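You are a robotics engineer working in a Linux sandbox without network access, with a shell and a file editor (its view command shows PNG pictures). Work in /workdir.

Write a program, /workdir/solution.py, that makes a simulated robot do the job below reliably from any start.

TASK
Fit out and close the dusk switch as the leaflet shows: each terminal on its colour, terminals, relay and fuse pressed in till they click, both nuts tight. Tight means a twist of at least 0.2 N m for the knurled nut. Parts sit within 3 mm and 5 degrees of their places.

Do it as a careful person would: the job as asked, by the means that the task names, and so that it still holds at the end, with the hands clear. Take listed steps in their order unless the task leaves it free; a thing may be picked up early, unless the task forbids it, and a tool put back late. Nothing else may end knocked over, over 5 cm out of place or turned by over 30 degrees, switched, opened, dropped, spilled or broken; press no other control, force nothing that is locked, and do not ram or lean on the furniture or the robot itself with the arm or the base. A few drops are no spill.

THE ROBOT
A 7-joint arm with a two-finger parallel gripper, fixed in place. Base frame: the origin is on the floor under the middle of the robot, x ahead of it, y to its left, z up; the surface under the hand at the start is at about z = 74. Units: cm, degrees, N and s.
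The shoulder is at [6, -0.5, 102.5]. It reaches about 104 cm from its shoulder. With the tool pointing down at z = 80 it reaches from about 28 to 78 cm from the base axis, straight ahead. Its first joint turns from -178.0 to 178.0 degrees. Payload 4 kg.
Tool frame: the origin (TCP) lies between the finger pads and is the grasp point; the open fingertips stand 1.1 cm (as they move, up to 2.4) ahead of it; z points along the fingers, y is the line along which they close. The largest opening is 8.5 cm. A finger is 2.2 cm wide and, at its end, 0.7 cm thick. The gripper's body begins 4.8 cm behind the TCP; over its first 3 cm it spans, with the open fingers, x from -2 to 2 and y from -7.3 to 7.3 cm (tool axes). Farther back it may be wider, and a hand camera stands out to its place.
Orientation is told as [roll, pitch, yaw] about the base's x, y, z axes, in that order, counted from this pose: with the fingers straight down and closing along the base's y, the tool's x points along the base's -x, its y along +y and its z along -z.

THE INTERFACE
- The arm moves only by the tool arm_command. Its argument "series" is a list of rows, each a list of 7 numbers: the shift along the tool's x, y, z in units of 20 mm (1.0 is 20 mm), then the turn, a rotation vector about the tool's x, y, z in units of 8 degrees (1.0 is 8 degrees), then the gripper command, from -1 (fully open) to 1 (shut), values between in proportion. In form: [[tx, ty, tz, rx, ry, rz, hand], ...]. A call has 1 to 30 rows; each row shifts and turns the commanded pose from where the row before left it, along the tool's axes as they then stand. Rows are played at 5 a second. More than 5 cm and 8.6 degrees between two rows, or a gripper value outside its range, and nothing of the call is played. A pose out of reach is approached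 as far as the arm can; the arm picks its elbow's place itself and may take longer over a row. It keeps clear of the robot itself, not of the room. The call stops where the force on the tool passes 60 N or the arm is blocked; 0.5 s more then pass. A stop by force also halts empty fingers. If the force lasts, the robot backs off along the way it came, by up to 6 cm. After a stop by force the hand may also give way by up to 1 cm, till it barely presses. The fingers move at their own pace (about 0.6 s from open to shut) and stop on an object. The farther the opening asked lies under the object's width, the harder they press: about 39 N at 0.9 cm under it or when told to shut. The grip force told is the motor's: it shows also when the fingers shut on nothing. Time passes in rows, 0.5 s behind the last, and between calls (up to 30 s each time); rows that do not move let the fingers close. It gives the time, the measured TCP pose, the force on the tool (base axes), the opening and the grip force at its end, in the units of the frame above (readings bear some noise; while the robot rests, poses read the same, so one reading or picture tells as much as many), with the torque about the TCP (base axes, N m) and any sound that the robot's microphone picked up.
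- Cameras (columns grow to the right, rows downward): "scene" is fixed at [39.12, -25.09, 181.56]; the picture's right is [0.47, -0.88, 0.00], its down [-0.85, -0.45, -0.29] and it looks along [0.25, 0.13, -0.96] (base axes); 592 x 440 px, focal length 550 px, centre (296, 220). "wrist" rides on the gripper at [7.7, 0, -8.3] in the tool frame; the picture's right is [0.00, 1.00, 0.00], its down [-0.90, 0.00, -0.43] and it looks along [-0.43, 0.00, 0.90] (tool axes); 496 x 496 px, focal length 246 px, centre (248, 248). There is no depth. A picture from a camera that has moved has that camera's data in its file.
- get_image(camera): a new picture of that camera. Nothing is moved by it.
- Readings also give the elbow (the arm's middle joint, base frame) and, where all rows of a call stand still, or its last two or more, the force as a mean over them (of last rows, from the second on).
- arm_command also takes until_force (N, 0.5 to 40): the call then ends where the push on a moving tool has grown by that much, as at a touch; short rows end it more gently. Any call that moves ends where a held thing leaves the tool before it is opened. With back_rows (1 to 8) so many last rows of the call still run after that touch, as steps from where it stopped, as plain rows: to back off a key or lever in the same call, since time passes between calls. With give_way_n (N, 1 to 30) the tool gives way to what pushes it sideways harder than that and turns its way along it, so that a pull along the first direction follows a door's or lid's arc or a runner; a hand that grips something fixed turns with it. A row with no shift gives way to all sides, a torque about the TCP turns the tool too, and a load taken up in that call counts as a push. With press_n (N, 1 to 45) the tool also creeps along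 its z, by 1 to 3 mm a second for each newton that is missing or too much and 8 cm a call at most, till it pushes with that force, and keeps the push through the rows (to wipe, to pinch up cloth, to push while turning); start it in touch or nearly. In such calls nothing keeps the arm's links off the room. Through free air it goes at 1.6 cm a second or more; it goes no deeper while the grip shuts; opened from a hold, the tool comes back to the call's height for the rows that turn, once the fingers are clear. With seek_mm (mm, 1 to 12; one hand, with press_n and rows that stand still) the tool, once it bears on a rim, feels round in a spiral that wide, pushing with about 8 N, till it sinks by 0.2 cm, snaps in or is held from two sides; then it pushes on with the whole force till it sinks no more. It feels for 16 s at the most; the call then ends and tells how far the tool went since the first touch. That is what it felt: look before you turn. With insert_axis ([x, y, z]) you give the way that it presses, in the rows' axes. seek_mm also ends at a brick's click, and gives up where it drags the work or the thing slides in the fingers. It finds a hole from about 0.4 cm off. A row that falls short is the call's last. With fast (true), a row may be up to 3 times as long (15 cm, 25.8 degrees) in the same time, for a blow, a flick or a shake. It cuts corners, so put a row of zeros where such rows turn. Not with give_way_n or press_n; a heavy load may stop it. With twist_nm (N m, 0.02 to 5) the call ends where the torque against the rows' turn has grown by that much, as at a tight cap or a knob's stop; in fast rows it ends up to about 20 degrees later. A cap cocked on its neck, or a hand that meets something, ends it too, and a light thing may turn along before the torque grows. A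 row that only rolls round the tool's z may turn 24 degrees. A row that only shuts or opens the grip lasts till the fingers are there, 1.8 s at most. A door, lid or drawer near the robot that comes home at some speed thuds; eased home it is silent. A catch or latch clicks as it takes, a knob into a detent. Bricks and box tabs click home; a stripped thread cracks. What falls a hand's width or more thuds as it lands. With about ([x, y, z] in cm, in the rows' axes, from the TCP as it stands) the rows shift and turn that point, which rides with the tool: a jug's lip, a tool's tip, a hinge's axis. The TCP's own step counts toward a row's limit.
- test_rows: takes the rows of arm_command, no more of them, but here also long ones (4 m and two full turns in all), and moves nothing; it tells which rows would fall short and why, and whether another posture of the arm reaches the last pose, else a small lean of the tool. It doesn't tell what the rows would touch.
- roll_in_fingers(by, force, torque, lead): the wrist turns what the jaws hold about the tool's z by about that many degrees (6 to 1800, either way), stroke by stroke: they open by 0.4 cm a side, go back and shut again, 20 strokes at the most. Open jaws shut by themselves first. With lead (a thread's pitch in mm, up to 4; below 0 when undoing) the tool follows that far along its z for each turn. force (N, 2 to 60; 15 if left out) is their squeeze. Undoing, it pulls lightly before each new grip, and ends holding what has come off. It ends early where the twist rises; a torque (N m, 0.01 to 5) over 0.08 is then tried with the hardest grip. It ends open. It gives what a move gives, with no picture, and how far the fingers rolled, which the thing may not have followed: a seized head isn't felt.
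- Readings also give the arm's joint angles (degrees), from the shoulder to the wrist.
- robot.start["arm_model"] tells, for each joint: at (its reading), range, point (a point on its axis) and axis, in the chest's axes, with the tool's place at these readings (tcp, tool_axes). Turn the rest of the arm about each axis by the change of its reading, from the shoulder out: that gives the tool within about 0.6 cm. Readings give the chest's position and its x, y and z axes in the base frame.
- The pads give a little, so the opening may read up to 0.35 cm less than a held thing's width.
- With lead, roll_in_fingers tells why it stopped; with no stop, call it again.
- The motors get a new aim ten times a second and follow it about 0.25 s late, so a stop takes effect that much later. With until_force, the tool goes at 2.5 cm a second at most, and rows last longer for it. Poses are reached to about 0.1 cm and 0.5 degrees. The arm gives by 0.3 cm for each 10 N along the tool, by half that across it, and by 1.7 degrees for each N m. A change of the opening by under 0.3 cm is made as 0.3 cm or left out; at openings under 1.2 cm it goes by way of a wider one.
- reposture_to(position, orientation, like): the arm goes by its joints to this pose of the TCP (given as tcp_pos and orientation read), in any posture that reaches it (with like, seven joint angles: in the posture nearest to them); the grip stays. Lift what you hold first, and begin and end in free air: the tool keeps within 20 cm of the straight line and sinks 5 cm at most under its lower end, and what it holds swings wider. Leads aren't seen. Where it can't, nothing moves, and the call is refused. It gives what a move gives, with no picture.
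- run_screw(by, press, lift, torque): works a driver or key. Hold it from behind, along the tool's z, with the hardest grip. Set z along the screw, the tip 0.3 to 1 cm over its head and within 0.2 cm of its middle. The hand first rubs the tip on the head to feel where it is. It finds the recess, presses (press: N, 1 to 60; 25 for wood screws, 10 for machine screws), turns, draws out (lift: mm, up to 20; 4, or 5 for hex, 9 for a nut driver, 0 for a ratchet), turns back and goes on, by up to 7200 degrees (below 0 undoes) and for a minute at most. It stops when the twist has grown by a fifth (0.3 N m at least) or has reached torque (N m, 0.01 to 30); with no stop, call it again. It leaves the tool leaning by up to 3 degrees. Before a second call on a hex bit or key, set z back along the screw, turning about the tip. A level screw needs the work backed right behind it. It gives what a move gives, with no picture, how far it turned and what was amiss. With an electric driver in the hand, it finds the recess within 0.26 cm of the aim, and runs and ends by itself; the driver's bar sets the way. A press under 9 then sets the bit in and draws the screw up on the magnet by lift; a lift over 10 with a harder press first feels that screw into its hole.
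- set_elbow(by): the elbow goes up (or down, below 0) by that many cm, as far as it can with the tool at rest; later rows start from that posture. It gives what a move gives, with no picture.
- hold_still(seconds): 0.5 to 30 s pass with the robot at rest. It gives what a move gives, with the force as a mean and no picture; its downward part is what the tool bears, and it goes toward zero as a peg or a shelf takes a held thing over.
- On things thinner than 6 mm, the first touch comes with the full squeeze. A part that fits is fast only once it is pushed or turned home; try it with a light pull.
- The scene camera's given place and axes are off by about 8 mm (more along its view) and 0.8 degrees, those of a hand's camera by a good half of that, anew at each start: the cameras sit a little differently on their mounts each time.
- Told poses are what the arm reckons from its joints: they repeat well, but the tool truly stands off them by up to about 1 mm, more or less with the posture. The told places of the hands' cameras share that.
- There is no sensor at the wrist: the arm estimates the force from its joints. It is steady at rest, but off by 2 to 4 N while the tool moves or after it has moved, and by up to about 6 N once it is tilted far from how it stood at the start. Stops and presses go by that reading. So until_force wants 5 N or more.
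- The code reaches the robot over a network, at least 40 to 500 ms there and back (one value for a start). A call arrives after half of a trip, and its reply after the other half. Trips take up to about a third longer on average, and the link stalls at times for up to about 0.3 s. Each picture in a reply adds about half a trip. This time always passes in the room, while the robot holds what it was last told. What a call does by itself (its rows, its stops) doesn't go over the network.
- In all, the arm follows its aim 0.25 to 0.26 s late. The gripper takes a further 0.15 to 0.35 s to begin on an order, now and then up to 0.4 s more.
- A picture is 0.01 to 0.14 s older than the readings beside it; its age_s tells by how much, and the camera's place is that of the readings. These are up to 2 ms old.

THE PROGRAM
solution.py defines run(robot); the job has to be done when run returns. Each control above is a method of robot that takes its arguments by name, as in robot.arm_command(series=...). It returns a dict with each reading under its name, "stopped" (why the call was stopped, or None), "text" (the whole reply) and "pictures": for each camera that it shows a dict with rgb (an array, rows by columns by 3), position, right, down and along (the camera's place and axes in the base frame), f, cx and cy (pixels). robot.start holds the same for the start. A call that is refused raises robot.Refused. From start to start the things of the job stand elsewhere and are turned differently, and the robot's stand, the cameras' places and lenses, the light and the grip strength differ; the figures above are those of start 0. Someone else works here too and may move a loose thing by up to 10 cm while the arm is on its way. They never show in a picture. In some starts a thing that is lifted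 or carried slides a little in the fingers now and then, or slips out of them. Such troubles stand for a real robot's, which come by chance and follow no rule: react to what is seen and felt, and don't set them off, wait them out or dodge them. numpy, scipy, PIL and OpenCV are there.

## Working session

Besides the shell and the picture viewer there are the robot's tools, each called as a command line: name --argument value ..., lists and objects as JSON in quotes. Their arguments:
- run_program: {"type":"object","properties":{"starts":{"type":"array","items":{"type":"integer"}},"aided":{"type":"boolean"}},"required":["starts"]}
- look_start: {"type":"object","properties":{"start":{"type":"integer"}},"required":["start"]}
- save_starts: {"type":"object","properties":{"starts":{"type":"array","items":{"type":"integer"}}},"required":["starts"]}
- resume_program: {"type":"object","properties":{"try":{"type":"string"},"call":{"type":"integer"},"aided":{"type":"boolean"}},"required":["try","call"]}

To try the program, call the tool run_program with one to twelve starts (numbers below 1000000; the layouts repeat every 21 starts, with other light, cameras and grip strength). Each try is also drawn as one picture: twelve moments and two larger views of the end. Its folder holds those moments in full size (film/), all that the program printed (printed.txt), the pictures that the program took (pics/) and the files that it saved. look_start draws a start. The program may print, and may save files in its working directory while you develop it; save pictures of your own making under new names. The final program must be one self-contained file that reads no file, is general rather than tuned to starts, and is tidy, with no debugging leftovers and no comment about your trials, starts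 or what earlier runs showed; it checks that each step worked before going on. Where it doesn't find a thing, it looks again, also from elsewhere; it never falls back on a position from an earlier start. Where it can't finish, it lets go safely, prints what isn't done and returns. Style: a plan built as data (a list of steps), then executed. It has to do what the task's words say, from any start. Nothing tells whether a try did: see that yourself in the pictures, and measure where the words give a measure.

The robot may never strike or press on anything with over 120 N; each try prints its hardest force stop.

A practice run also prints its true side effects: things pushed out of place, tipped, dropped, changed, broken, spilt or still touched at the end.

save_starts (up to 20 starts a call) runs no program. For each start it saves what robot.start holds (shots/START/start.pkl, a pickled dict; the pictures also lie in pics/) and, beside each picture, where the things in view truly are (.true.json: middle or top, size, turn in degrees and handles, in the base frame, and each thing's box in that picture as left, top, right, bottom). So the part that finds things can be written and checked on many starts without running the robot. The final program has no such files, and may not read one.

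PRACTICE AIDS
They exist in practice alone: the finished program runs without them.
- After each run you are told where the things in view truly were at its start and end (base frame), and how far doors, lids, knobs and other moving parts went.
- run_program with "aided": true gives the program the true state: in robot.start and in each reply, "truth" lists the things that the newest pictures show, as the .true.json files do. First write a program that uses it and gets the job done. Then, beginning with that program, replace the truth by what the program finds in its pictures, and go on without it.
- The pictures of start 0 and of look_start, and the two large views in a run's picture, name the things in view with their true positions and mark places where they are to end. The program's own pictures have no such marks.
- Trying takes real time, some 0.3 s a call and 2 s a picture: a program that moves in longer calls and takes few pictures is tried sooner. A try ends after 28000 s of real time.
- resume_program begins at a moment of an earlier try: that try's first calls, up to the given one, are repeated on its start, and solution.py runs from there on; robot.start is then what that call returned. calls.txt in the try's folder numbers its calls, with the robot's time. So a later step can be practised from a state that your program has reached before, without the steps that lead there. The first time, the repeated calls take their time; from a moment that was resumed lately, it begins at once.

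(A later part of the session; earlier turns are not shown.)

```bash
cd /workdir && ls && wc -l src/*.py dev/*.py && cat src/00_head.py src/a_geom.py src/b_shapes.py src/b_zkinds.py
```

```text
dev
pics
runs
shots
solution.py
src
start0
    12 src/00_head.py
   168 src/a_geom.py
   108 src/b_shapes.py
    99 src/b_zkinds.py
   160 src/c_vision.py
   268 src/d_arm.py
   167 src/e_find.py
   168 src/f_scout.py
   142 src/g_plan.py
   117 src/h_job.py
     8 dev/build.py
    27 dev/cal.py
    70 dev/dimfit.py
    45 dev/dims.py
    31 dev/dims2.py
     9 dev/dims3.py
    32 dev/env.py
    13 dev/f2.py
    32 dev/f3.py
    18 dev/f4.py
    27 dev/fitcase.py
    74 dev/lib0.py
    14 dev/mont.py
    15 dev/ortho.py
     7 dev/prof.py
    11 dev/show.py
    27 dev/st.py
     3 dev/t_.py
    27 dev/tbig.py
    13 dev/tblob.py
    14 dev/tboard.py
    23 dev/tface.py
    10 dev/tgrom.py
    19 dev/tloc.py
     9 dev/tmap.py
    22 dev/tplan.py
    65 dev/trace.py
    18 dev/x1.py
    15 dev/x2.py
    33 dev/x_collect.py
  2140 total
"""Fits out and closes the dusk switch: terminals, relay, fuse, grommets, lid and nuts, in the leaflet's order."""
import contextlib
import functools
import itertools
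from dataclasses import dataclass
from operator import itemgetter

import cv2
import numpy as np
from scipy import ndimage
from scipy.spatial import ConvexHull
from scipy.spatial.transform import Rotation
# ----------------------------------------------------------------------------- geometry
X, Y, Z = np.eye(3)
TABLE = 74.0


def unit(v):
    return np.asarray(v, float) / np.linalg.norm(v)


def pose(R=None, t=(0, 0, 0)):
    T = np.eye(4)
    if R is not None:
        T[:3, :3] = R
    T[:3, 3] = t
    return T


def shift(*t):
    return pose(None, np.ravel(t))


def turn(axis, degrees):
    return pose(Rotation.from_rotvec(np.asarray(axis) * np.radians(degrees)).as_matrix())


def flat_pose(x, y, z, yaw):
    return shift(x, y, z) @ turn(Z, yaw)


def inv(T):
    return pose(T[:3, :3].T, -T[:3, :3].T @ T[:3, 3])


def apply(T, points):
    return np.asarray(points, float) @ T[:3, :3].T + T[:3, 3]


def nudge(T, d):
    """T shifted by d[:3] and turned about its own origin by the rotation vector d[3:] (outer axes)."""
    return pose(Rotation.from_rotvec(d[3:]).as_matrix() @ T[:3, :3], T[:3, 3] + d[:3])


def gap(A, B):
    """Distance (cm) and angle (degrees) between two poses."""
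    cosine = (np.trace(A[:3, :3].T @ B[:3, :3]) - 1) / 2
    return np.linalg.norm(A[:3, 3] - B[:3, 3]), np.degrees(np.arccos(np.clip(cosine, -1, 1)))


def heading(v):
    return np.degrees(np.arctan2(v[1], v[0]))


def lean(T):
    """Degrees between a pose's z axis and the vertical."""
    return np.degrees(np.arccos(np.clip(T[2, 2], -1, 1)))


def turn_onto(T, direction):
    """T turned about its origin by the least angle that lays one of its axes along the direction."""
    along = direction @ T[:3, :3]
    nearest = np.abs(along).argmax()
    rotation = Rotation.align_vectors([direction], [np.sign(along[nearest]) * T[:3, nearest]])[0]
    return pose(rotation.as_matrix() @ T[:3, :3], T[:3, 3])


def box(x0, x1, y0, y1, z0, z1):
    lo, hi = np.sort([[x0, y0, z0], [x1, y1, z1]], axis=0)
    return np.r_[(lo + hi) / 2, (hi - lo) / 2, 0]


def block(x, y, wx, wy, z0, z1):
    return box(x - wx / 2, x + wx / 2, y - wy / 2, y + wy / 2, z0, z1)


def rod(x, y, radius, z0, z1):
    return np.r_[x, y, (z0 + z1) / 2, radius, radius, (z1 - z0) / 2, 1]


def loop(points):
    points = np.asarray(points, float)
    return np.stack([points, np.roll(points, -1, 0)], 1)


def rectangle(x, y, wx, wy, z):
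    return loop([(x + i * wx / 2, y + j * wy / 2, z) for i, j in ((-1, -1), (1, -1), (1, 1), (-1, 1))])


def circle(x, y, radius, z):
    a = np.linspace(0, 2 * np.pi, 24, endpoint=False)
    return loop(np.c_[x + radius * np.cos(a), y + radius * np.sin(a), np.full(24, z)])


def outline(solid):
    """The edges of a box or the two rims of a rod."""
    x, y, z, hx, hy, hz, is_rod = solid
    if is_rod:
        return np.r_[circle(x, y, hx, z - hz), circle(x, y, hx, z + hz)]
    low, high = (rectangle(x, y, 2 * hx, 2 * hy, z + s * hz) for s in (-1, 1))
    return np.r_[low, high, np.stack([low[:, 0], high[:, 0]], 1)]


def prism(*profiles):
    """The edges of a body that is given by level cuts, each a list of its corners."""
    rings = [np.array(profile, float) for profile in profiles]
    return np.concatenate([loop(ring) for ring in rings] + [np.stack(pair, 1) for pair in zip(rings, rings[1:])])


class Shape:
    """A rigid thing: boxes and upright rods that fill it, and the edges that a camera can see on it."""

    def __init__(self, solids, edges=None, marks=(), spacing=0.15):
        self.solids = np.array(solids)
        self.spacing = spacing
        self.edges = np.concatenate([*(map(outline, self.solids) if edges is None else edges), *marks])
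        along = self.edges[:, 1] - self.edges[:, 0]
        lengths = np.linalg.norm(along, axis=1)
        counts = np.maximum(1, np.round(lengths / spacing - 1)).astype(int)
        self.owner = np.repeat(np.arange(len(counts)), counts)
        self.part = np.concatenate([np.arange(1, n + 1) / (n + 1) for n in counts])
        self.points = self.edges[self.owner, 0] + self.part[:, None] * along[self.owner]
        self.tangents = (along / lengths[:, None])[self.owner]
        self.corners = np.unique(np.concatenate([outline(s)[:, 0] for s in self.solids]), axis=0)
        self.probes = np.r_[self.points, self.corners]
        self.low, self.high = self.corners.min(0), self.corners.max(0)
        self.middle, self.radius = (self.low + self.high) / 2, np.linalg.norm(self.high - self.low) / 2

    def hides(self, eye, points, shrink=0.02):
        """Which points lie behind the shape as seen from the eye (all in the shape's frame)."""
        start = (eye - self.solids[:, :3])[None]
        ray = (points - eye)[:, None] + 1e-9
        half = self.solids[None, :, 3:6] - shrink
        a, b = (-half - start) / ray, (half - start) / ray
        near, far = np.minimum(a, b).max(2), np.maximum(a, b).min(2)
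        qa = (ray[..., :2] ** 2).sum(2)
        qb = (ray[..., :2] * start[..., :2]).sum(2)
        root = np.sqrt(np.maximum(qb ** 2 - qa * ((start[..., :2] ** 2).sum(2) - half[..., 0] ** 2), 0))
        is_rod = self.solids[:, 6] > 0
        near = np.where(is_rod, np.maximum(near, (-qb - root) / qa), near)
        far = np.where(is_rod, np.minimum(far, (-qb + root) / qa), far)
        return ((near < far) & (near < 1) & (far > 0)).any(1)

    def distance(self, points):
        """Distance of points from the shape, negative inside."""
        d = np.abs(points[:, None] - self.solids[None, :, :3])
        is_rod = self.solids[:, 6] > 0
        d[:, is_rod, 0] = np.hypot(d[:, is_rod, 0], d[:, is_rod, 1])
        d[:, is_rod, 1] = -1e3
        d -= self.solids[None, :, 3:6]
        return (np.linalg.norm(np.maximum(d, 0), axis=2) + np.minimum(d.max(2), 0)).min(1)

    def nearest(self, points, enough):
        """The least distance of the points from the shape, counted up to enough."""
        near = points[(np.abs(points - self.middle) < self.high - self.middle + enough).all(1)]
        return self.distance(near).min(initial=enough) if len(near) else enough

    def seen_from(self, eye):
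        """Points and tangents of the edges in sight, with the contours of rods."""
        points, tangents = [self.points], [self.tangents]
        for x, y, z, r, _, hz, _ in self.solids[self.solids[:, 6] > 0]:
            away = np.hypot(eye[0] - x, eye[1] - y)
            heights = z + np.arange(self.spacing - hz, hz - self.spacing / 2, self.spacing)
            for side in (-1, 1) if away > 2 * r else ():
                a = np.arctan2(eye[1] - y, eye[0] - x) + side * np.arccos(r / away)
                points.append(np.outer(heights, Z) + [x + r * np.cos(a), y + r * np.sin(a), 0])
                tangents.append(np.tile(Z, (len(heights), 1)))
        points, tangents = np.concatenate(points), np.concatenate(tangents)
        keep = ~self.hides(eye, points)
        return points[keep], tangents[keep]
# ----------------------------------------------------------------------------- the things of the job
BAYS_X = (-0.4, -2.1, -3.8)
STUD_Y, STUD_TOP = 5.6, 8.1
FLOOR, BAY_TOP, SOCKET_TOP, NOTCH_FOOT, WALL_TOP = 1.6, 2.5, 2.8, 2.4, 4.0
RELAY_XY, FUSE_XY, NOTCH_X = (3.0, 1.5), (3.0, -2.2), 6.8
BOARD_TOP, POCKET_TOP = 0.87, 2.0
FUSE_POCKET = shift(4.5, 5, POCKET_TOP + 1.08)


def case_shape():
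    solids = [block(0, 0, 17, 13.6, 0, 0.95), block(0, 0, 14, 9, 0, FLOOR),
              block(*RELAY_XY, 3.24, 2.64, 0, SOCKET_TOP), block(*FUSE_XY, 3.24, 1.44, 0, SOCKET_TOP)]
    edges = [rectangle(0, 0, 17.03, 13.58, 0.95), rectangle(BAYS_X[1], 0, 5.24, 3.25, BAY_TOP),
             rectangle(*RELAY_XY, 3.25, 2.64, SOCKET_TOP), rectangle(*FUSE_XY, 3.24, 1.44, SOCKET_TOP),
             rectangle(RELAY_XY[0], RELAY_XY[1] + 0.6, 0.55, 0.15, SOCKET_TOP)]
    for x in BAYS_X:
        edges += [rectangle(x, 0, 1.2, 2.6, BAY_TOP), rectangle(x, 0, 1.2, 5.58, FLOOR + 0.01)]
    for s in (-1, 1):
        rim = [(-7, 4.5), (7, 4.5), (7, 0.8), (6.6, 0.8), (6.6, 4.1), (-6.6, 4.1), (-6.6, 0.8), (-7, 0.8)]
        solids += [block(0, 4.3 * s, 14, 0.4, 0, WALL_TOP), block(NOTCH_X * s, 0, 0.4, 9, 0, NOTCH_FOOT),
                   block(NOTCH_X * s, 2.65, 0.4, 3.7, 0, WALL_TOP), block(NOTCH_X * s, -2.65, 0.4, 3.7, 0, WALL_TOP),
                   rod(0, STUD_Y * s, 0.72, 0, 5.92), rod(0, STUD_Y * s, 0.25, 5.92, STUD_TOP),
                   block(BAYS_X[1], 1.47 * s, 5.2, 0.26, 0, BAY_TOP),
                   block(BAYS_X[1] + 2.47 * s, 0, 0.26, 3.2, 0, BAY_TOP),
                   block(BAYS_X[1] + 0.85 * s, 0, 0.42, 3.2, 0, BAY_TOP)]
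        edges += [loop([(x, y * s, WALL_TOP) for x, y in rim]), rectangle(NOTCH_X * s, 0, 0.4, 1.6, NOTCH_FOOT),
                  circle(0, STUD_Y * s, 0.72, 5.92),
                  rectangle(RELAY_XY[0] + 0.7 * s, RELAY_XY[1] - 0.3, 0.15, 0.55, SOCKET_TOP),
                  rectangle(FUSE_XY[0] + 0.8 * s, FUSE_XY[1], 0.85, 0.15, SOCKET_TOP)]
    return Shape(solids, edges, spacing=0.25)


def lid_shape():
    body, collar = block(0, 0, 14, 9, 0, 2.8), rod(0, 0, 1.45, 2.8, 4.4)
    ears = [rod(0, s * STUD_Y, 1.15, 1.95, 2.75) for s in (-1, 1)]
    rims = [circle(0, s * STUD_Y, r, 2.75) for s in (-1, 1) for r in (1.15, 0.34)]
    return Shape([body, collar, *ears, rod(0, 0, 0.9, 4.4, 5.4)], [outline(body), outline(collar), *rims], spacing=0.25)


def board_shape(pockets):
    solids = [block(0, 0, 22, 28, 0, BOARD_TOP)]
    edges = [rectangle(0, 0, 22, 28, BOARD_TOP)]
    for x, y, top, (wide, long), (hole_wide, hole_long) in pockets:
        for s in (-1, 1):
            solids += [box(x + s * hole_wide / 2, x + s * wide / 2, y - long / 2, y + long / 2, 0, top),
                       box(x - wide / 2, x + wide / 2, y + s * hole_long / 2, y + s * long / 2, 0, top)]
        edges += [outline(block(x, y, wide, long, BOARD_TOP, top)), rectangle(x, y, hole_wide, hole_long, top)]
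    return Shape(solids, edges, spacing=0.3)


def chamfered(x, wx, wy, half, inset, rise):
    """The solids and edges of a block whose foot is chamfered."""
    cuts = [rectangle(x, 0, wx - 2 * i, wy - 2 * i, z)[:, 0] for i, z in ((0, half), (0, rise - half), (inset, -half))]
    return [block(x, 0, wx, wy, rise - half, half), block(x, 0, wx - 2 * inset, wy - 2 * inset, -half, 0)], prism(*cuts)


def terminal_shape():
    solids, edges = chamfered(0, 1.2, 2.6, 1.5, 0.155, 0.165)
    return Shape(solids, [edges], [circle(0, y, 0.36, 1.5) for y in (-0.7, 0.7)])


def grommet_shape():
    waist = [(0.25, 0.77), (0.25, 1.2), (0.65, 1.2), (0.65, -1.2), (0.25, -1.2), (0.25, -0.77)]
    solids = [block(0, 0, 0.5, 1.54, -0.55, 0.98)]
    edges = [loop([(s * x, s * y, 0.98) for s in (1, -1) for x, y in waist]), np.delete(outline(solids[0]), range(4, 8), 0)]
    for s in (-1, 1):
        flange, flange_edges = chamfered(0.45 * s, 0.4, 2.4, 0.98, 0.1, 0.2)
        solids += flange
        edges += [flange_edges[4:], *(circle(0, 0.1, r, 0.66 * s)[..., [2, 0, 1]] for r in (0.28, 0.51))]
    return Shape(solids, edges)


CASE = case_shape()
LID = lid_shape()
CLOSING_BOARD = board_shape([])
ELECTRICS_BOARD = board_shape([(x, -6, 1.7, (2.92, 4.32), (1.35, 2.75)) for x in (-6, 0, 6)] +
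                              [(-4, 5, POCKET_TOP, (3.3, 3.1), (1.75, 1.55)),
                               (*FUSE_POCKET[:2, 3], POCKET_TOP, (4.1, 1.82), (2.52, 0.22))])
LEAFLET = Shape([box(-21, 21, 0, 12, 0, 30.4)], [loop([(-21, 0, 0), (21, 0, 0), (21, 0, 30.4), (-21, 0, 30.4)])], spacing=0.5)
TERMINAL = terminal_shape()
RELAY = Shape([block(0, 0, 2.56, 2.16, -1.38, 1.38), block(0, 0.6, 0.54, 0.16, -2.38, -1.38),
               *(block(x, -0.3, 0.16, 0.54, -2.38, -1.38) for x in (-0.7, 0.7))],
              marks=[loop([(0, 1, 1.39), (-0.62, -0.02, 1.39), (0.62, -0.02, 1.39)])])
FUSE = Shape([block(0, 0, 2.86, 0.85, -1.08, 1.08), *(block(x, 0, 0.83, 0.1, -2.1, -1.08) for x in (-0.8, 0.8))])
GROMMET = grommet_shape()
NUT = Shape([rod(0, 0, 1.32, -0.5, 0.5), rod(0, 0, 0.73, -1.0, -0.5)], marks=[circle(0, 0, 0.34, z) for z in (0.5, -1.0)])


def fingertip(opening):
    """How far the fingertips stand ahead of the TCP."""
    return np.sqrt(5.75 ** 2 - (opening / 2 - 0.55) ** 2) - 3.3


def finger_solids(opening):
    tip, h = fingertip(opening), opening / 2
    return [box(-wide, wide, s * (h + inner), s * (h + outer), tip - back, tip - front) for s in (-1, 1)
            for wide, inner, outer, front, back in
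            ((1.1, 0, 0.72, 0, 3.75), (0.8, 0.7, 1.35, 0.9, 3.75), (1.4, 0.1, 2.6, 3.75, 5.8))]


@functools.cache
def hand_shape(opening):
    """The hand, its camera and the wrist in the tool frame; all but the fingers with some room to spare."""
    tip = fingertip(opening)
    return Shape(finger_solids(opening) + [
        block(0, 0, 4.2, opening + 7.4, tip - 7.5, tip - 4.4), block(0, 0, 4.6, 14.8, -9.5, -4.6),
        rod(0, 0, 4.6, -14, -7.6), rod(0, 0, 5.2, -36, -14), box(4, 10.6, -2.8, 2.8, -13, -6.9),
        box(0, 8.5, -5.2, 5.2, -20, -13)], spacing=0.5)
# ----------------------------------------------------------------------------- the loose parts and how to hold them
@dataclass
class Grasps:
    """Ways to hold a part: tool poses in its frame, the widths held, and how firm each hold is (0 to 1)."""
    tools: np.ndarray
    widths: np.ndarray
    firmness: np.ndarray


@dataclass(eq=False)
class Kind:
    """A sort of loose part. Its z points up when it is fitted.

    body is its main solid, twins are the turns that leave it the same, and handles are pairs of opposite faces,
    each as a frame whose y is the line to close along and the half sizes of the block between them. sides are the
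    axes that can point up while it lies on the table, and entry is how deep it goes into its seat.
    """
    shape: Shape
    body: np.ndarray
    twins: list
    handles: list
    sides: list
    entry: float

    def skin(self):
        """Points spread evenly over the body, and their normals scaled by the area each stands for."""
        corners = outline(self.body)[:, 0]
        hull = ConvexHull(corners)
        triangles = corners[hull.simplices]
        areas = np.linalg.norm(np.cross(triangles[:, 1] - triangles[:, 0], triangles[:, 2] - triangles[:, 0]), axis=1)
        count, rng = 260, np.random.default_rng(0)
        which = np.searchsorted(np.cumsum(areas), (np.arange(count) + 0.5) / count * areas.sum())
        points = np.einsum('nk,nkj->nj', rng.dirichlet(np.ones(3), count), triangles[which])
        return points, hull.equations[which, :3] * hull.area / count

    def same(self, A, B, distance, angle):
        """Whether two poses of the part differ by less than so much, its symmetries allowed for."""
        return any(np.less(gap(A @ twin, B), (distance, angle)).all() for twin in self.twins)

    def grasps(self):
        found = []
        for frame, half in self.handles:
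            narrow = half[0] < 0.2
            face = np.array(list(itertools.product(np.linspace(-0.9, 0.9, 10), [0], np.linspace(-0.9, 0.9, 10)))) * half
            full = min(1, 2.2 * 1.9 / (4 * half[0] * half[2]))
            for flip, angle in itertools.product((0, 180), range(0, 360, 15 if narrow else 5)):
                aim = turn(Z, flip) @ turn(Y, angle)
                across, _, along = (face @ aim[:3, :3]).T
                for side, depth in itertools.product((0,) if narrow else (0, -0.3, 0.3, -0.6, 0.6),
                                                     along.min() + np.arange(0.6, 2.7, 0.15)):
                    covered = (np.abs(across - side) < 1.1) & (along < depth)
                    if covered.mean() > 0.25 * full and depth < along.max() + 0.4:
                        askew = np.linalg.norm(face[covered].mean(0))
                        found.append((frame @ aim @ shift(side, 0, depth - fingertip(2 * half[1])), 2 * half[1],
                                      min(1, covered.mean() / full) - 0.1 * askew - 0.1 * abs(side)))
        tools, widths, firmness = map(np.array, zip(*found))
        free = np.ones(len(tools), bool)
        for x, side in itertools.product((-1.1, 1.1), (-1, 1)):
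            corner = np.c_[np.full(len(tools), x), side * (widths / 2 + 0.3), fingertip(widths), np.ones(len(tools))]
            free &= self.shape.distance(np.einsum('nij,nj->ni', tools, corner)[:, :3]) > 0.15
        return Grasps(tools[free], widths[free], firmness[free])


def flat_handles(body, *axes):
    frames = {'x': turn(Z, 90), 'y': np.eye(4), 'z': turn(X, 90)}
    return [(frames[axis], np.abs(body[3:6] @ frames[axis][:3, :3])) for axis in axes]


def round_handles(solid):
    return [(shift(solid[:3]) @ turn(Z, angle), np.array([0.15, solid[3], solid[5]])) for angle in range(0, 180, 15)]


def block_kind(shape, body, twins, axes, sides, entry):
    return Kind(shape, body, twins, flat_handles(body, *axes), sides, entry)


HALF_TURNS = [np.eye(4), turn(Z, 180)]
TERMINAL_KIND = block_kind(TERMINAL, block(0, 0, 1.2, 2.6, -1.5, 1.5), HALF_TURNS, 'xyz', [X, -X, Y, -Y], 0.9)
RELAY_KIND = block_kind(RELAY, RELAY.solids[0], [np.eye(4)], 'xy', [X, -X, Y, -Y], 1.0)
FUSE_KIND = block_kind(FUSE, FUSE.solids[0], HALF_TURNS, 'xy', [Y, -Y], 1.02)
GROMMET_KIND = block_kind(GROMMET, block(0, 0, 1.3, 2.4, -0.98, 0.98), HALF_TURNS, 'xyz', [X, -X, Y, -Y], 2.03)
NUT_KIND = Kind(NUT, NUT.solids[0], [turn(Z, angle) for angle in range(0, 360, 15)], round_handles(NUT.solids[0]), [], 1.35)
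LID_KIND = Kind(LID, LID.solids[0], HALF_TURNS, round_handles(LID.solids[1]), [], 2.15)


@dataclass(eq=False)
class Part:
    name: str
    kind: Kind
    colour: str


PARTS = {part.name: part for part in [
    *(Part(f'{colour} terminal', TERMINAL_KIND, colour) for colour in ('yellow', 'black', 'red')),
    Part('relay', RELAY_KIND, 'blue'), Part('fuse', FUSE_KIND, 'green'), Part('lid', LID_KIND, 'pale'),
    *(Part(f'{which} grommet', GROMMET_KIND, 'black') for which in ('first', 'second')),
    *(Part(f'{which} nut', NUT_KIND, 'yellow') for which in ('first', 'second'))]}
```

```bash
cd /workdir && cat src/c_vision.py src/d_arm.py
```

```text
# ----------------------------------------------------------------------------- pictures and edge fitting
FLAT = (3, 3, 0, 0, 0, 0.5)
FREE = (1, 1, 1, 0.5, 0.5, 0.5)

# Conditions on log(red / green), log(green / blue) and log(brightness) that all have to be positive.
TINTS = {
    'red': lambda a, b, v: [(a - 0.6 * b - 0.25) / 0.1],
    'yellow': lambda a, b, v: [np.maximum((b - 0.54) / 0.1, np.minimum((v - 0.62) / 0.1, 0.3)), (b - 1.2 * a + 0.1) / 0.1],
    'green': lambda a, b, v: [(-a - 0.04) / 0.06, (b + 0.02) / 0.06],
    'blue': lambda a, b, v: [(-b - 0.1) / 0.05, (-a - 0.04) / 0.06],
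    'black': lambda a, b, v: [(0.16 - a - b - 0.05 * np.minimum(v + 1, 0)) / 0.07, (0.1 - v) / 0.3,
                              (a + 0.17) / 0.06, (b + 0.17) / 0.06],
    'pale': lambda a, b, v: [(0.18 - a - b) / 0.08, (v + 0.3) / 0.3, (a + b + 0.25) / 0.08],
    'board': lambda a, b, v: [(b - 0.23) / 0.04, (v + 0.4) / 0.3],
}


@dataclass
class Thing:
    name: str
    shape: Shape
    pose: np.ndarray
    views: tuple = ()


class Camera:
    """What is learnt about the hand camera: its true seat against the told one, and its colour cast."""

    def __init__(self):
        self.seat = np.eye(4)
        self.grey = np.full(3, 128.0)

    def balance(self, view, table_points):
        """Takes the colour of a neutral grey from the wood of the table."""
        pixels = view.pixels(table_points)
        self.grey = np.median(sample(view.rgb, pixels[view.shows(pixels)][None])[0], axis=0) * (0.87, 1, 1.2)


class View:
    """One picture of the hand camera."""

    def __init__(self, picture, camera, tool, opening):
        axes = np.array([picture['right'], picture['down'], picture['along']], float).T
        self.told = pose(Rotation.from_matrix(axes).as_matrix(), picture['position'])
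        self.camera, self.tool = camera, tool
        self.f, self.centre = picture['f'], np.array([picture['cx'], picture['cy']]) - 0.5
        self.rgb = cv2.GaussianBlur(picture['rgb'].astype(np.float32), (0, 0), 0.6)
        self.tints = {}
        self.free = np.zeros(self.rgb.shape[:2], np.uint8)
        self.free[3:int(self.centre[1] + 0.34 * self.f), 3:-3] = 1
        between = int(min(opening / 2, 1.5) * self.f / 13)
        self.free[3:int(self.centre[1] + 0.62 * self.f), int(self.centre[0]) - between:int(self.centre[0]) + between + 2] = 1
        for solid in finger_solids(opening):
            grown = solid + [0, 0, 0, 0.1, 0.1, 0.1, 0]
            corners = self.pixels(apply(tool, outline(grown).reshape(-1, 3)))
            cv2.fillConvexPoly(self.free, cv2.convexHull(np.round(corners).astype(np.int32)), 0)

    @property
    def pose(self):
        return self.told @ self.camera.seat

    @property
    def eye(self):
        return self.pose[:3, 3]

    def pixels(self, points):
        P = apply(inv(self.pose), points)
        return P[..., :2] / np.maximum(P[..., 2:], 0.1) * self.f + self.centre

    def shows(self, pixels):
        u, v = np.moveaxis(np.clip(np.round(pixels), 0, np.array(self.free.shape[::-1]) - 1).astype(int), -1, 0)
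        return self.free[v, u] > 0

    def tint(self, colour):
        """How surely each pixel has that colour, from -1 to 1; 0 where the hand hides it."""
        key = (colour, *self.camera.grey)
        if key not in self.tints:
            r, g, b = np.moveaxis(np.log(self.rgb / self.camera.grey + 0.04), 2, 0)
            sure = np.clip(np.min(TINTS[colour](r - g, g - b, g), axis=0), -1, 1)
            self.tints[key] = (sure * self.free).astype(np.float32)
        return self.tints[key]

    def find_edges(self, pixels, normals, reach):
        """Offset along each normal to the most likely colour edge, and that edge's contrast."""
        steps = np.arange(-reach - 1, reach + 1.01, 0.5)
        lines = pixels[:, None] + steps[None, :, None] * normals[:, None]
        across = normals[:, None, ::-1] * [-1, 1]
        profile = sum(sample(self.rgb, lines + k * across, cv2.INTER_CUBIC) for k in (-1, 0, 1)) / 3
        slope = np.linalg.norm(profile[:, 2:] - profile[:, :-2], axis=2)
        before, here, after = slope[:, :-2], slope[:, 1:-1], slope[:, 2:]
        merit = here * (here >= after) * (here > before) * np.exp(-1.5 * (steps[2:-2] / reach) ** 2)
        at = np.arange(len(merit)), merit.argmax(1)
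        fine = 0.25 * (before[at] - after[at]) / np.minimum(before[at] - 2 * here[at] + after[at], -1e-6)
        return steps[2:-2][at[1]] + np.clip(fine, -0.5, 0.5), here[at] * (merit[at] > 0)


def sample(image, pixels, method=cv2.INTER_LINEAR):
    """Image values at pixels given as an array of rows by columns by 2."""
    return cv2.remap(image, pixels.astype(np.float32), None, method, borderMode=cv2.BORDER_REPLICATE)


def in_sight(view, points, blockers):
    seen = view.shows(view.pixels(points))
    for thing in blockers:
        back = inv(thing.pose)
        seen[seen] = ~thing.shape.hides(apply(back, view.eye), apply(back, points[seen]))
    return seen


def match_edges(shape, T, view, reach, blockers):
    """The shape's edge points in sight, their normals in the picture, offsets to picture edges and contrasts."""
    points, tangents = shape.seen_from(apply(inv(T), view.eye))
    points, tangents = apply(T, points), tangents @ T[:3, :3].T
    pixels = view.pixels(points)
    along = view.pixels(points + 0.1 * tangents) - pixels
    length = np.linalg.norm(along, axis=1)
    keep = in_sight(view, points, blockers) & (length > 0.25 * length.max(initial=0))
    if not keep.any():
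        return np.zeros((0, 3)), np.zeros((0, 2)), np.zeros(0), np.zeros(0)
    normals = along[keep, ::-1] * [-1, 1] / length[keep, None]
    return points[keep], normals, *view.find_edges(pixels[keep], normals, reach)


def edge_support(shape, T, views, blockers=()):
    """The share of the shape's edges in sight that the pictures bear out (0 to 1)."""
    matches = [match_edges(shape, T, view, 2, blockers) for view in views]
    offsets, contrasts = (np.concatenate([m[k] for m in matches]) for k in (2, 3))
    return float((np.exp(-offsets ** 2) * np.clip((contrasts - 2) / 6, 0, 1)).sum() / max(len(offsets), 30))


def fit_edges(shape, T, views, freedom, reaches=(4, 3, 2, 2, 1.5), blockers=(), axes=np.eye(3), calibrate=False):
    """Moves the pose till the shape's edges lie on those of the pictures.

    freedom is the expected error of the pose along and about the given axes (cm, radians); with calibrate the
    camera's seat is fitted as well.
    """
    basis = np.kron(np.eye(2), axes) * freedom
    seat_basis = np.diag([1, 1, 1, 0.02, 0.02, 0.02]) * calibrate
    total = np.zeros(12)
    for reach in reaches:
        rows, offsets, weights = [], [], []
        for view in views:
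            points, normals, offset, contrast = match_edges(shape, T, view, reach, blockers)
            local = apply(inv(view.pose), points)
            pull = np.c_[normals, -(normals * local[:, :2]).sum(1) / local[:, 2]] * view.f / local[:, 2:]
            outer = pull @ view.pose[:3, :3].T
            rows.append(np.c_[np.c_[outer, np.cross(points - T[:3, 3], outer)] @ basis,
                              -np.c_[pull, np.cross(local, pull)] @ seat_basis])
            offsets.append(offset)
            weights.append(np.clip((contrast - 3) / 25, 0, 1))
        J, offsets, weights = map(np.concatenate, (rows, offsets, weights))
        step = np.zeros(12)
        for scale in (reach, reach / 2, reach / 4, reach / 4):
            w = weights / (1 + ((offsets - J @ step) / scale) ** 2) / reach
            step = np.linalg.solve((J.T * w) @ J + np.eye(12), (J.T * w) @ offsets - total)
        total += step
        T = nudge(T, basis @ step[:6])
        if calibrate:
            views[0].camera.seat = views[0].camera.seat @ nudge(np.eye(4), seat_basis @ step[6:])
    return T
# ----------------------------------------------------------------------------- the arm
DOWN = turn(Y, 180)
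CAMERA_IN_TOOL = shift(7.69, 0, -8.29) @ turn(Y, -25.47) @ turn(Z, 90)
WIDE_OPEN = 8.5


class Trouble(Exception):
    """A step didn't work out; it may be tried again."""


def spin(axes, angles):
    """Rotation matrices about one axis by many angles (radians)."""
    return Rotation.from_rotvec(np.multiply.outer(angles, axes)).as_matrix()


class Kinematics:
    """The arm's joints, from the model that the robot tells."""

    def __init__(self, start):
        model = start['arm_model']
        chest = pose(np.array(start['chest axes']).T, start['chest position'])
        self.zero = np.array(model['at'])
        self.limits = np.array(model['range'])
        self.points = apply(chest, model['point'])
        self.axes = np.array([unit(chest[:3, :3] @ axis) for axis in model['axis']])
        self.tool = chest @ pose(Rotation.from_matrix(np.array(model['tool_axes']).T).as_matrix(), model['tcp'])
        self.shoulder = np.r_[self.points[0, :2], self.points[1, 2]]
        self.upper, self.fore, self.hand = 42.08, 31.43, 30.95

    def forward(self, q):
        """Tool poses, joint points and joint axes for rows of joint angles."""
        T = np.tile(np.eye(4), (len(q), 1, 1))
        points, axes = [], []
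        for point, axis, angles in zip(self.points, self.axes, np.radians(q - self.zero).T):
            points.append(T[:, :3, :3] @ point + T[:, :3, 3])
            axes.append(T[:, :3, :3] @ axis)
            step = np.tile(np.eye(4), (len(q), 1, 1))
            step[:, :3, :3] = spin(axis, angles)
            step[:, :3, 3] = point - step[:, :3, :3] @ point
            T = T @ step
        return T @ self.tool, np.stack(points, 1), np.stack(axes, 1)

    def postures(self, T):
        """Elbow-up postures for a tool pose, one for each swing of the elbow, and how awkward each is."""
        swing = np.radians(np.arange(-60, 61, 10))
        span = T[:3, 3] - self.hand * T[:3, 2] - self.shoulder
        far = np.linalg.norm(span)
        bend = (far ** 2 - self.upper ** 2 - self.fore ** 2) / (2 * self.upper * self.fore)
        if not -0.75 < bend < np.cos(np.radians(16)):
            return np.zeros((len(swing), 7)), np.full(len(swing), np.inf)
        ahead = span / far
        up = unit(Z - ahead[2] * ahead)
        along = (self.upper ** 2 - self.fore ** 2 + far ** 2) / (2 * far)
        elbow = ahead * along + np.sqrt(self.upper ** 2 - along ** 2) * (
            np.outer(np.cos(swing), up) + np.outer(np.sin(swing), np.cross(ahead, up)))
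        R, q = np.tile(np.eye(3), (len(swing), 1, 1)), []
        for sense, link in ((1, elbow), (-1, span - elbow), (-1, T[:3, 2])):
            d = np.einsum('nji,nj->ni', R, np.broadcast_to(link, elbow.shape))
            about, off = np.arctan2(d[:, 1], d[:, 0]), np.arctan2(np.hypot(d[:, 0], d[:, 1]), d[:, 2])
            R = R @ spin(Z, about) @ spin(Y, off)
            q += [sense * about, off]
        d = R.transpose(0, 2, 1) @ T[:3, 0]
        q = np.degrees(np.stack(q + [-np.arctan2(-d[:, 1], -d[:, 0])], 1))
        room = np.minimum(q - self.limits[:, 0], self.limits[:, 1] - q).min(1)
        cost = swing ** 2 + np.exp((12 - room) / 6) + np.exp((18 - q[:, 5]) / 6) + np.exp((bend - 0.95) / 0.04)
        cost += 0.5 * np.radians(q[:, 2]) ** 2 + 0.2 * np.radians(q[:, 4]) ** 2
        return q, np.where((room > 7) & (self.shoulder[2] + elbow[:, 2] > TABLE + 25), cost, np.inf)

    def effort(self, *poses):
        """How awkward it is to pass these poses in one posture; infinite where that can't be done."""
        return self.passage(poses)[1].min()

    def passage(self, poses):
        q, cost = self.postures(poses[0])
        for T in poses[1:]:
            other, other_cost = self.postures(T)
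            cost = np.where(np.abs(other - q).max(1) < 75, np.maximum(cost, other_cost), np.inf)
        return q, cost

    def exact(self, q, T):
        """The joint angles near q that put the tool at T."""
        for _ in range(5):
            (now,), (points,), (axes,) = self.forward(q[None])
            error = np.r_[(T[:3, 3] - now[:3, 3]) / 30, Rotation.from_matrix(T[:3, :3] @ now[:3, :3].T).as_rotvec()]
            J = np.r_[np.cross(axes, now[:3, 3] - points).T / 30, axes.T]
            q = q + np.degrees(J.T @ np.linalg.solve(J @ J.T + 1e-4 * np.eye(6), error))
        return q


class World:
    """Where the things stand, as far as they have been seen."""

    def __init__(self):
        self.things = {}
        self.seats = {}

    def put(self, name, shape, T, views=()):
        self.things[name] = Thing(name, shape, T, tuple(views))

    def others(self, *names):
        return [thing for name, thing in self.things.items() if name not in names]

    def ground(self, point):
        """The height of the table or board under a point."""
        boards = [thing for thing in self.others() if thing.name.endswith('board')]
        return TABLE + BOARD_TOP * any((np.abs(apply(inv(b.pose), point)) < b.shape.high)[:2].all() for b in boards)

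    def clearance(self, shape, T, ignore=(), enough=3.0):
        """The least distance of a shape from the table and the things, counted up to enough."""
        things, back = self.others(*ignore), inv(T)
        least = min(enough, (shape.corners @ T[2, :3]).min() + T[2, 3] - TABLE)
        middles = np.reshape([apply(back @ thing.pose, thing.shape.middle) for thing in things], (-1, 3))
        for thing, away in zip(things, shape.distance(middles)):
            if least >= 0 and away - thing.shape.radius < least:
                between = back @ thing.pose
                least = thing.shape.nearest(apply(inv(between), shape.probes), least)
                least = shape.nearest(apply(between, thing.shape.corners), least)
        return least


class Arm:
    """Moves the tool and keeps the newest readings."""

    def __init__(self, robot, world):
        self.robot, self.world = robot, world
        self.kinematics = Kinematics(robot.start)
        self.camera = Camera()
        self.reading = robot.start
        self.asked = WIDE_OPEN
        self.load = None

    @property
    def tool(self):
        R = Rotation.from_euler('xyz', self.reading['orientation'], degrees=True).as_matrix()
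        return pose(R, self.reading['tcp_pos']) @ DOWN

    @property
    def opening(self):
        return self.reading['gripper_width']

    @property
    def force(self):
        return np.array(self.reading['wrist_force'])

    @property
    def joints(self):
        return np.array(self.reading['joint angles'])

    def call(self, control, **arguments):
        try:
            self.reading = getattr(self.robot, control)(**arguments)
        except self.robot.Refused as refusal:
            raise Trouble(f'{control} was refused: {refusal}') from refusal
        return self.reading

    def play(self, rows, **options):
        """Plays rows of six numbers (cm and degrees in the tool's axes) with the present grip."""
        grip = float(np.clip(1 - 2 * self.asked / WIDE_OPEN, -1, 1))
        series = [[float(v) for v in np.asarray(row) / (2, 2, 2, 8, 8, 8)] + [grip] for row in rows]
        return self.call('arm_command', series=series, **options)

    def rest(self, rows=2, **options):
        return self.play(np.zeros((rows, 6)), **options)

    def grip(self, opening):
        self.asked = float(np.clip(opening, 0, WIDE_OPEN))
        return self.rest(4)

    def line(self, T, step=2.5, **options):
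        """Goes straight to a pose by steps of at most that many cm; tells whether it went without a stop."""
        now = self.tool
        distance, angle = gap(now, T)
        count = int(np.clip(np.ceil(max(distance / step, angle / 5)), 1, 30))
        twist = Rotation.from_matrix(now[:3, :3].T @ T[:3, :3]).as_rotvec() / count
        stride = now[:3, :3].T @ (T[:3, 3] - now[:3, 3]) / count
        rows = [np.r_[Rotation.from_rotvec(-k * twist).apply(stride), np.degrees(twist)] for k in range(count)]
        return not self.play(rows, **options)['stopped']

    def settle(self, T, tolerance=0.06, step=2.5):
        """Goes straight to a pose in free air and corrects what the joints' friction leaves over."""
        for _ in range(4):
            if not self.line(T, step):
                raise Trouble(f"the arm stopped on its way: {self.reading['stopped']}")
            distance, angle = gap(self.tool, T)
            if distance < tolerance and angle < 0.5:
                break
        if distance > 0.3 or angle > 1.5:
            raise Trouble('the arm fell short of a pose')

    def clearance(self, T, opening=None, ignore=(), enough=3.0):
        """The room around the hand, and around what it holds, at a tool pose."""
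        hand = hand_shape(round(self.opening if opening is None else opening, 1))
        room = self.world.clearance(hand, T, ignore, enough)
        if self.load:
            room = self.world.clearance(self.load.shape, T @ self.load.pose, ignore, room)
        return room

    def sweep_is_clear(self, q0, q1):
        """Whether the even turn of all joints from one posture to another passes through free air."""
        count = int(np.abs(q1 - q0).max() / 6) + 4
        tools = self.kinematics.forward(np.linspace(q0, q1, count))[0]
        path = tools[:, :3, 3]
        if np.linalg.norm(path - np.linspace(path[0], path[-1], count), axis=1).max() > 16:
            return False
        if path[:, 2].min() < min(path[0, 2], path[-1, 2]) - 4:
            return False
        room = min(2.5, 0.8 * self.clearance(tools[0]), 0.8 * self.clearance(tools[-1]))
        return room > 0.4 and all(self.clearance(T, enough=room) >= room for T in tools[1:-1])

    def routes(self, q):
        """Chains of postures from the present one to q, the shortest first."""
        ends = []
        for posture in (self.joints, q):
            T = self.kinematics.forward(posture[None])[0][0]
            raised = [shift(0, 0, up) @ shift(-inward * unit(T[:3, 3] * (1, 1, 0))) @ T
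                      for up, inward in ((7, 2), (14, 8))]
            ends.append([[]] + [[self.kinematics.exact(posture, R)] for R in raised if self.kinematics.effort(R) < np.inf])
        homes = [np.array([np.clip((self.joints[0] + q[0]) / 2, -30, 30), 15, 0, 88, 0, 77, roll])
                 for roll in ((self.joints[6] + q[6]) / 2, 0)]
        for middle in ([], homes[:1], homes[1:]):
            for first, last in itertools.product(*ends):
                yield first + middle + last + [q]

    def travel(self, T, *onward):
        """Goes through free air to T, in a posture that also suits the poses that are to follow."""
        postures, costs = self.kinematics.passage((T, *onward))
        costs = costs + np.abs(postures - self.joints).max(1) / 400
        for k in np.argsort(costs)[:min(3, np.isfinite(costs).sum())]:
            for route in self.routes(self.kinematics.exact(postures[k], T)):
                if all(self.sweep_is_clear(a, b) for a, b in zip([self.joints] + route, route)):
                    for q in route:
                        self.reposture(q)
                    return
        raise Trouble('no free way for the arm')

    def reposture(self, q):
        T = self.kinematics.forward(q[None])[0][0]
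        angles = Rotation.from_matrix((T @ DOWN)[:3, :3]).as_euler('xyz', degrees=True)
        self.call('reposture_to', position=T[:3, 3].tolist(), orientation=angles.tolist(), like=q.tolist())
        if gap(self.tool, T)[0] > 1.5:
            raise Trouble(f"the arm didn't arrive: {self.reading['stopped']}")

    def picture(self):
        self.rest(1)
        picture = self.robot.get_image(camera='wrist')['pictures']['wrist']
        return View(picture, self.camera, self.tool, self.opening)

    def view_poses(self, point, bearing, slant, distance, rolls):
        """Tool poses from which the camera sees a point, slanted from the vertical towards a bearing."""
        towards = apply(turn(Z, bearing) @ turn(Y, slant), Z)
        eye = shift(point + distance * towards) @ turn(apply(turn(Z, bearing), Y), slant)
        aims = ((4, 0), (20, 0), (16, 22), (16, -22)) if distance < 30 else ((20, 0),)
        for roll, (pitch, side) in itertools.product(rolls, aims):
            yield eye @ turn(Z, roll) @ DOWN @ turn(Z, 90) @ turn(X, -pitch) @ turn(Y, side) @ inv(CAMERA_IN_TOOL)

    def look(self, point, bearing, slant, distance, rolls=range(0, 360, 20)):
        """A picture of a point from about that side, or None where the arm can't get there."""
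        for slant, distance in ((slant, distance), (slant, distance + 3), (0.6 * slant, distance + 5)):
            options = []
            for T in self.view_poses(np.asarray(point, float), bearing, slant, distance, rolls):
                cost = self.kinematics.effort(T) + gap(self.tool, T)[1] / 60 + (lean(T @ DOWN) / 30) ** 2
                options += [(cost, T)] if cost < np.inf else []
            for _, T in sorted(options, key=lambda option: option[0])[:25]:
                if self.clearance(T) > 2:
                    with contextlib.suppress(Trouble):
                        self.travel(T)
                        return self.picture()
        return None
```

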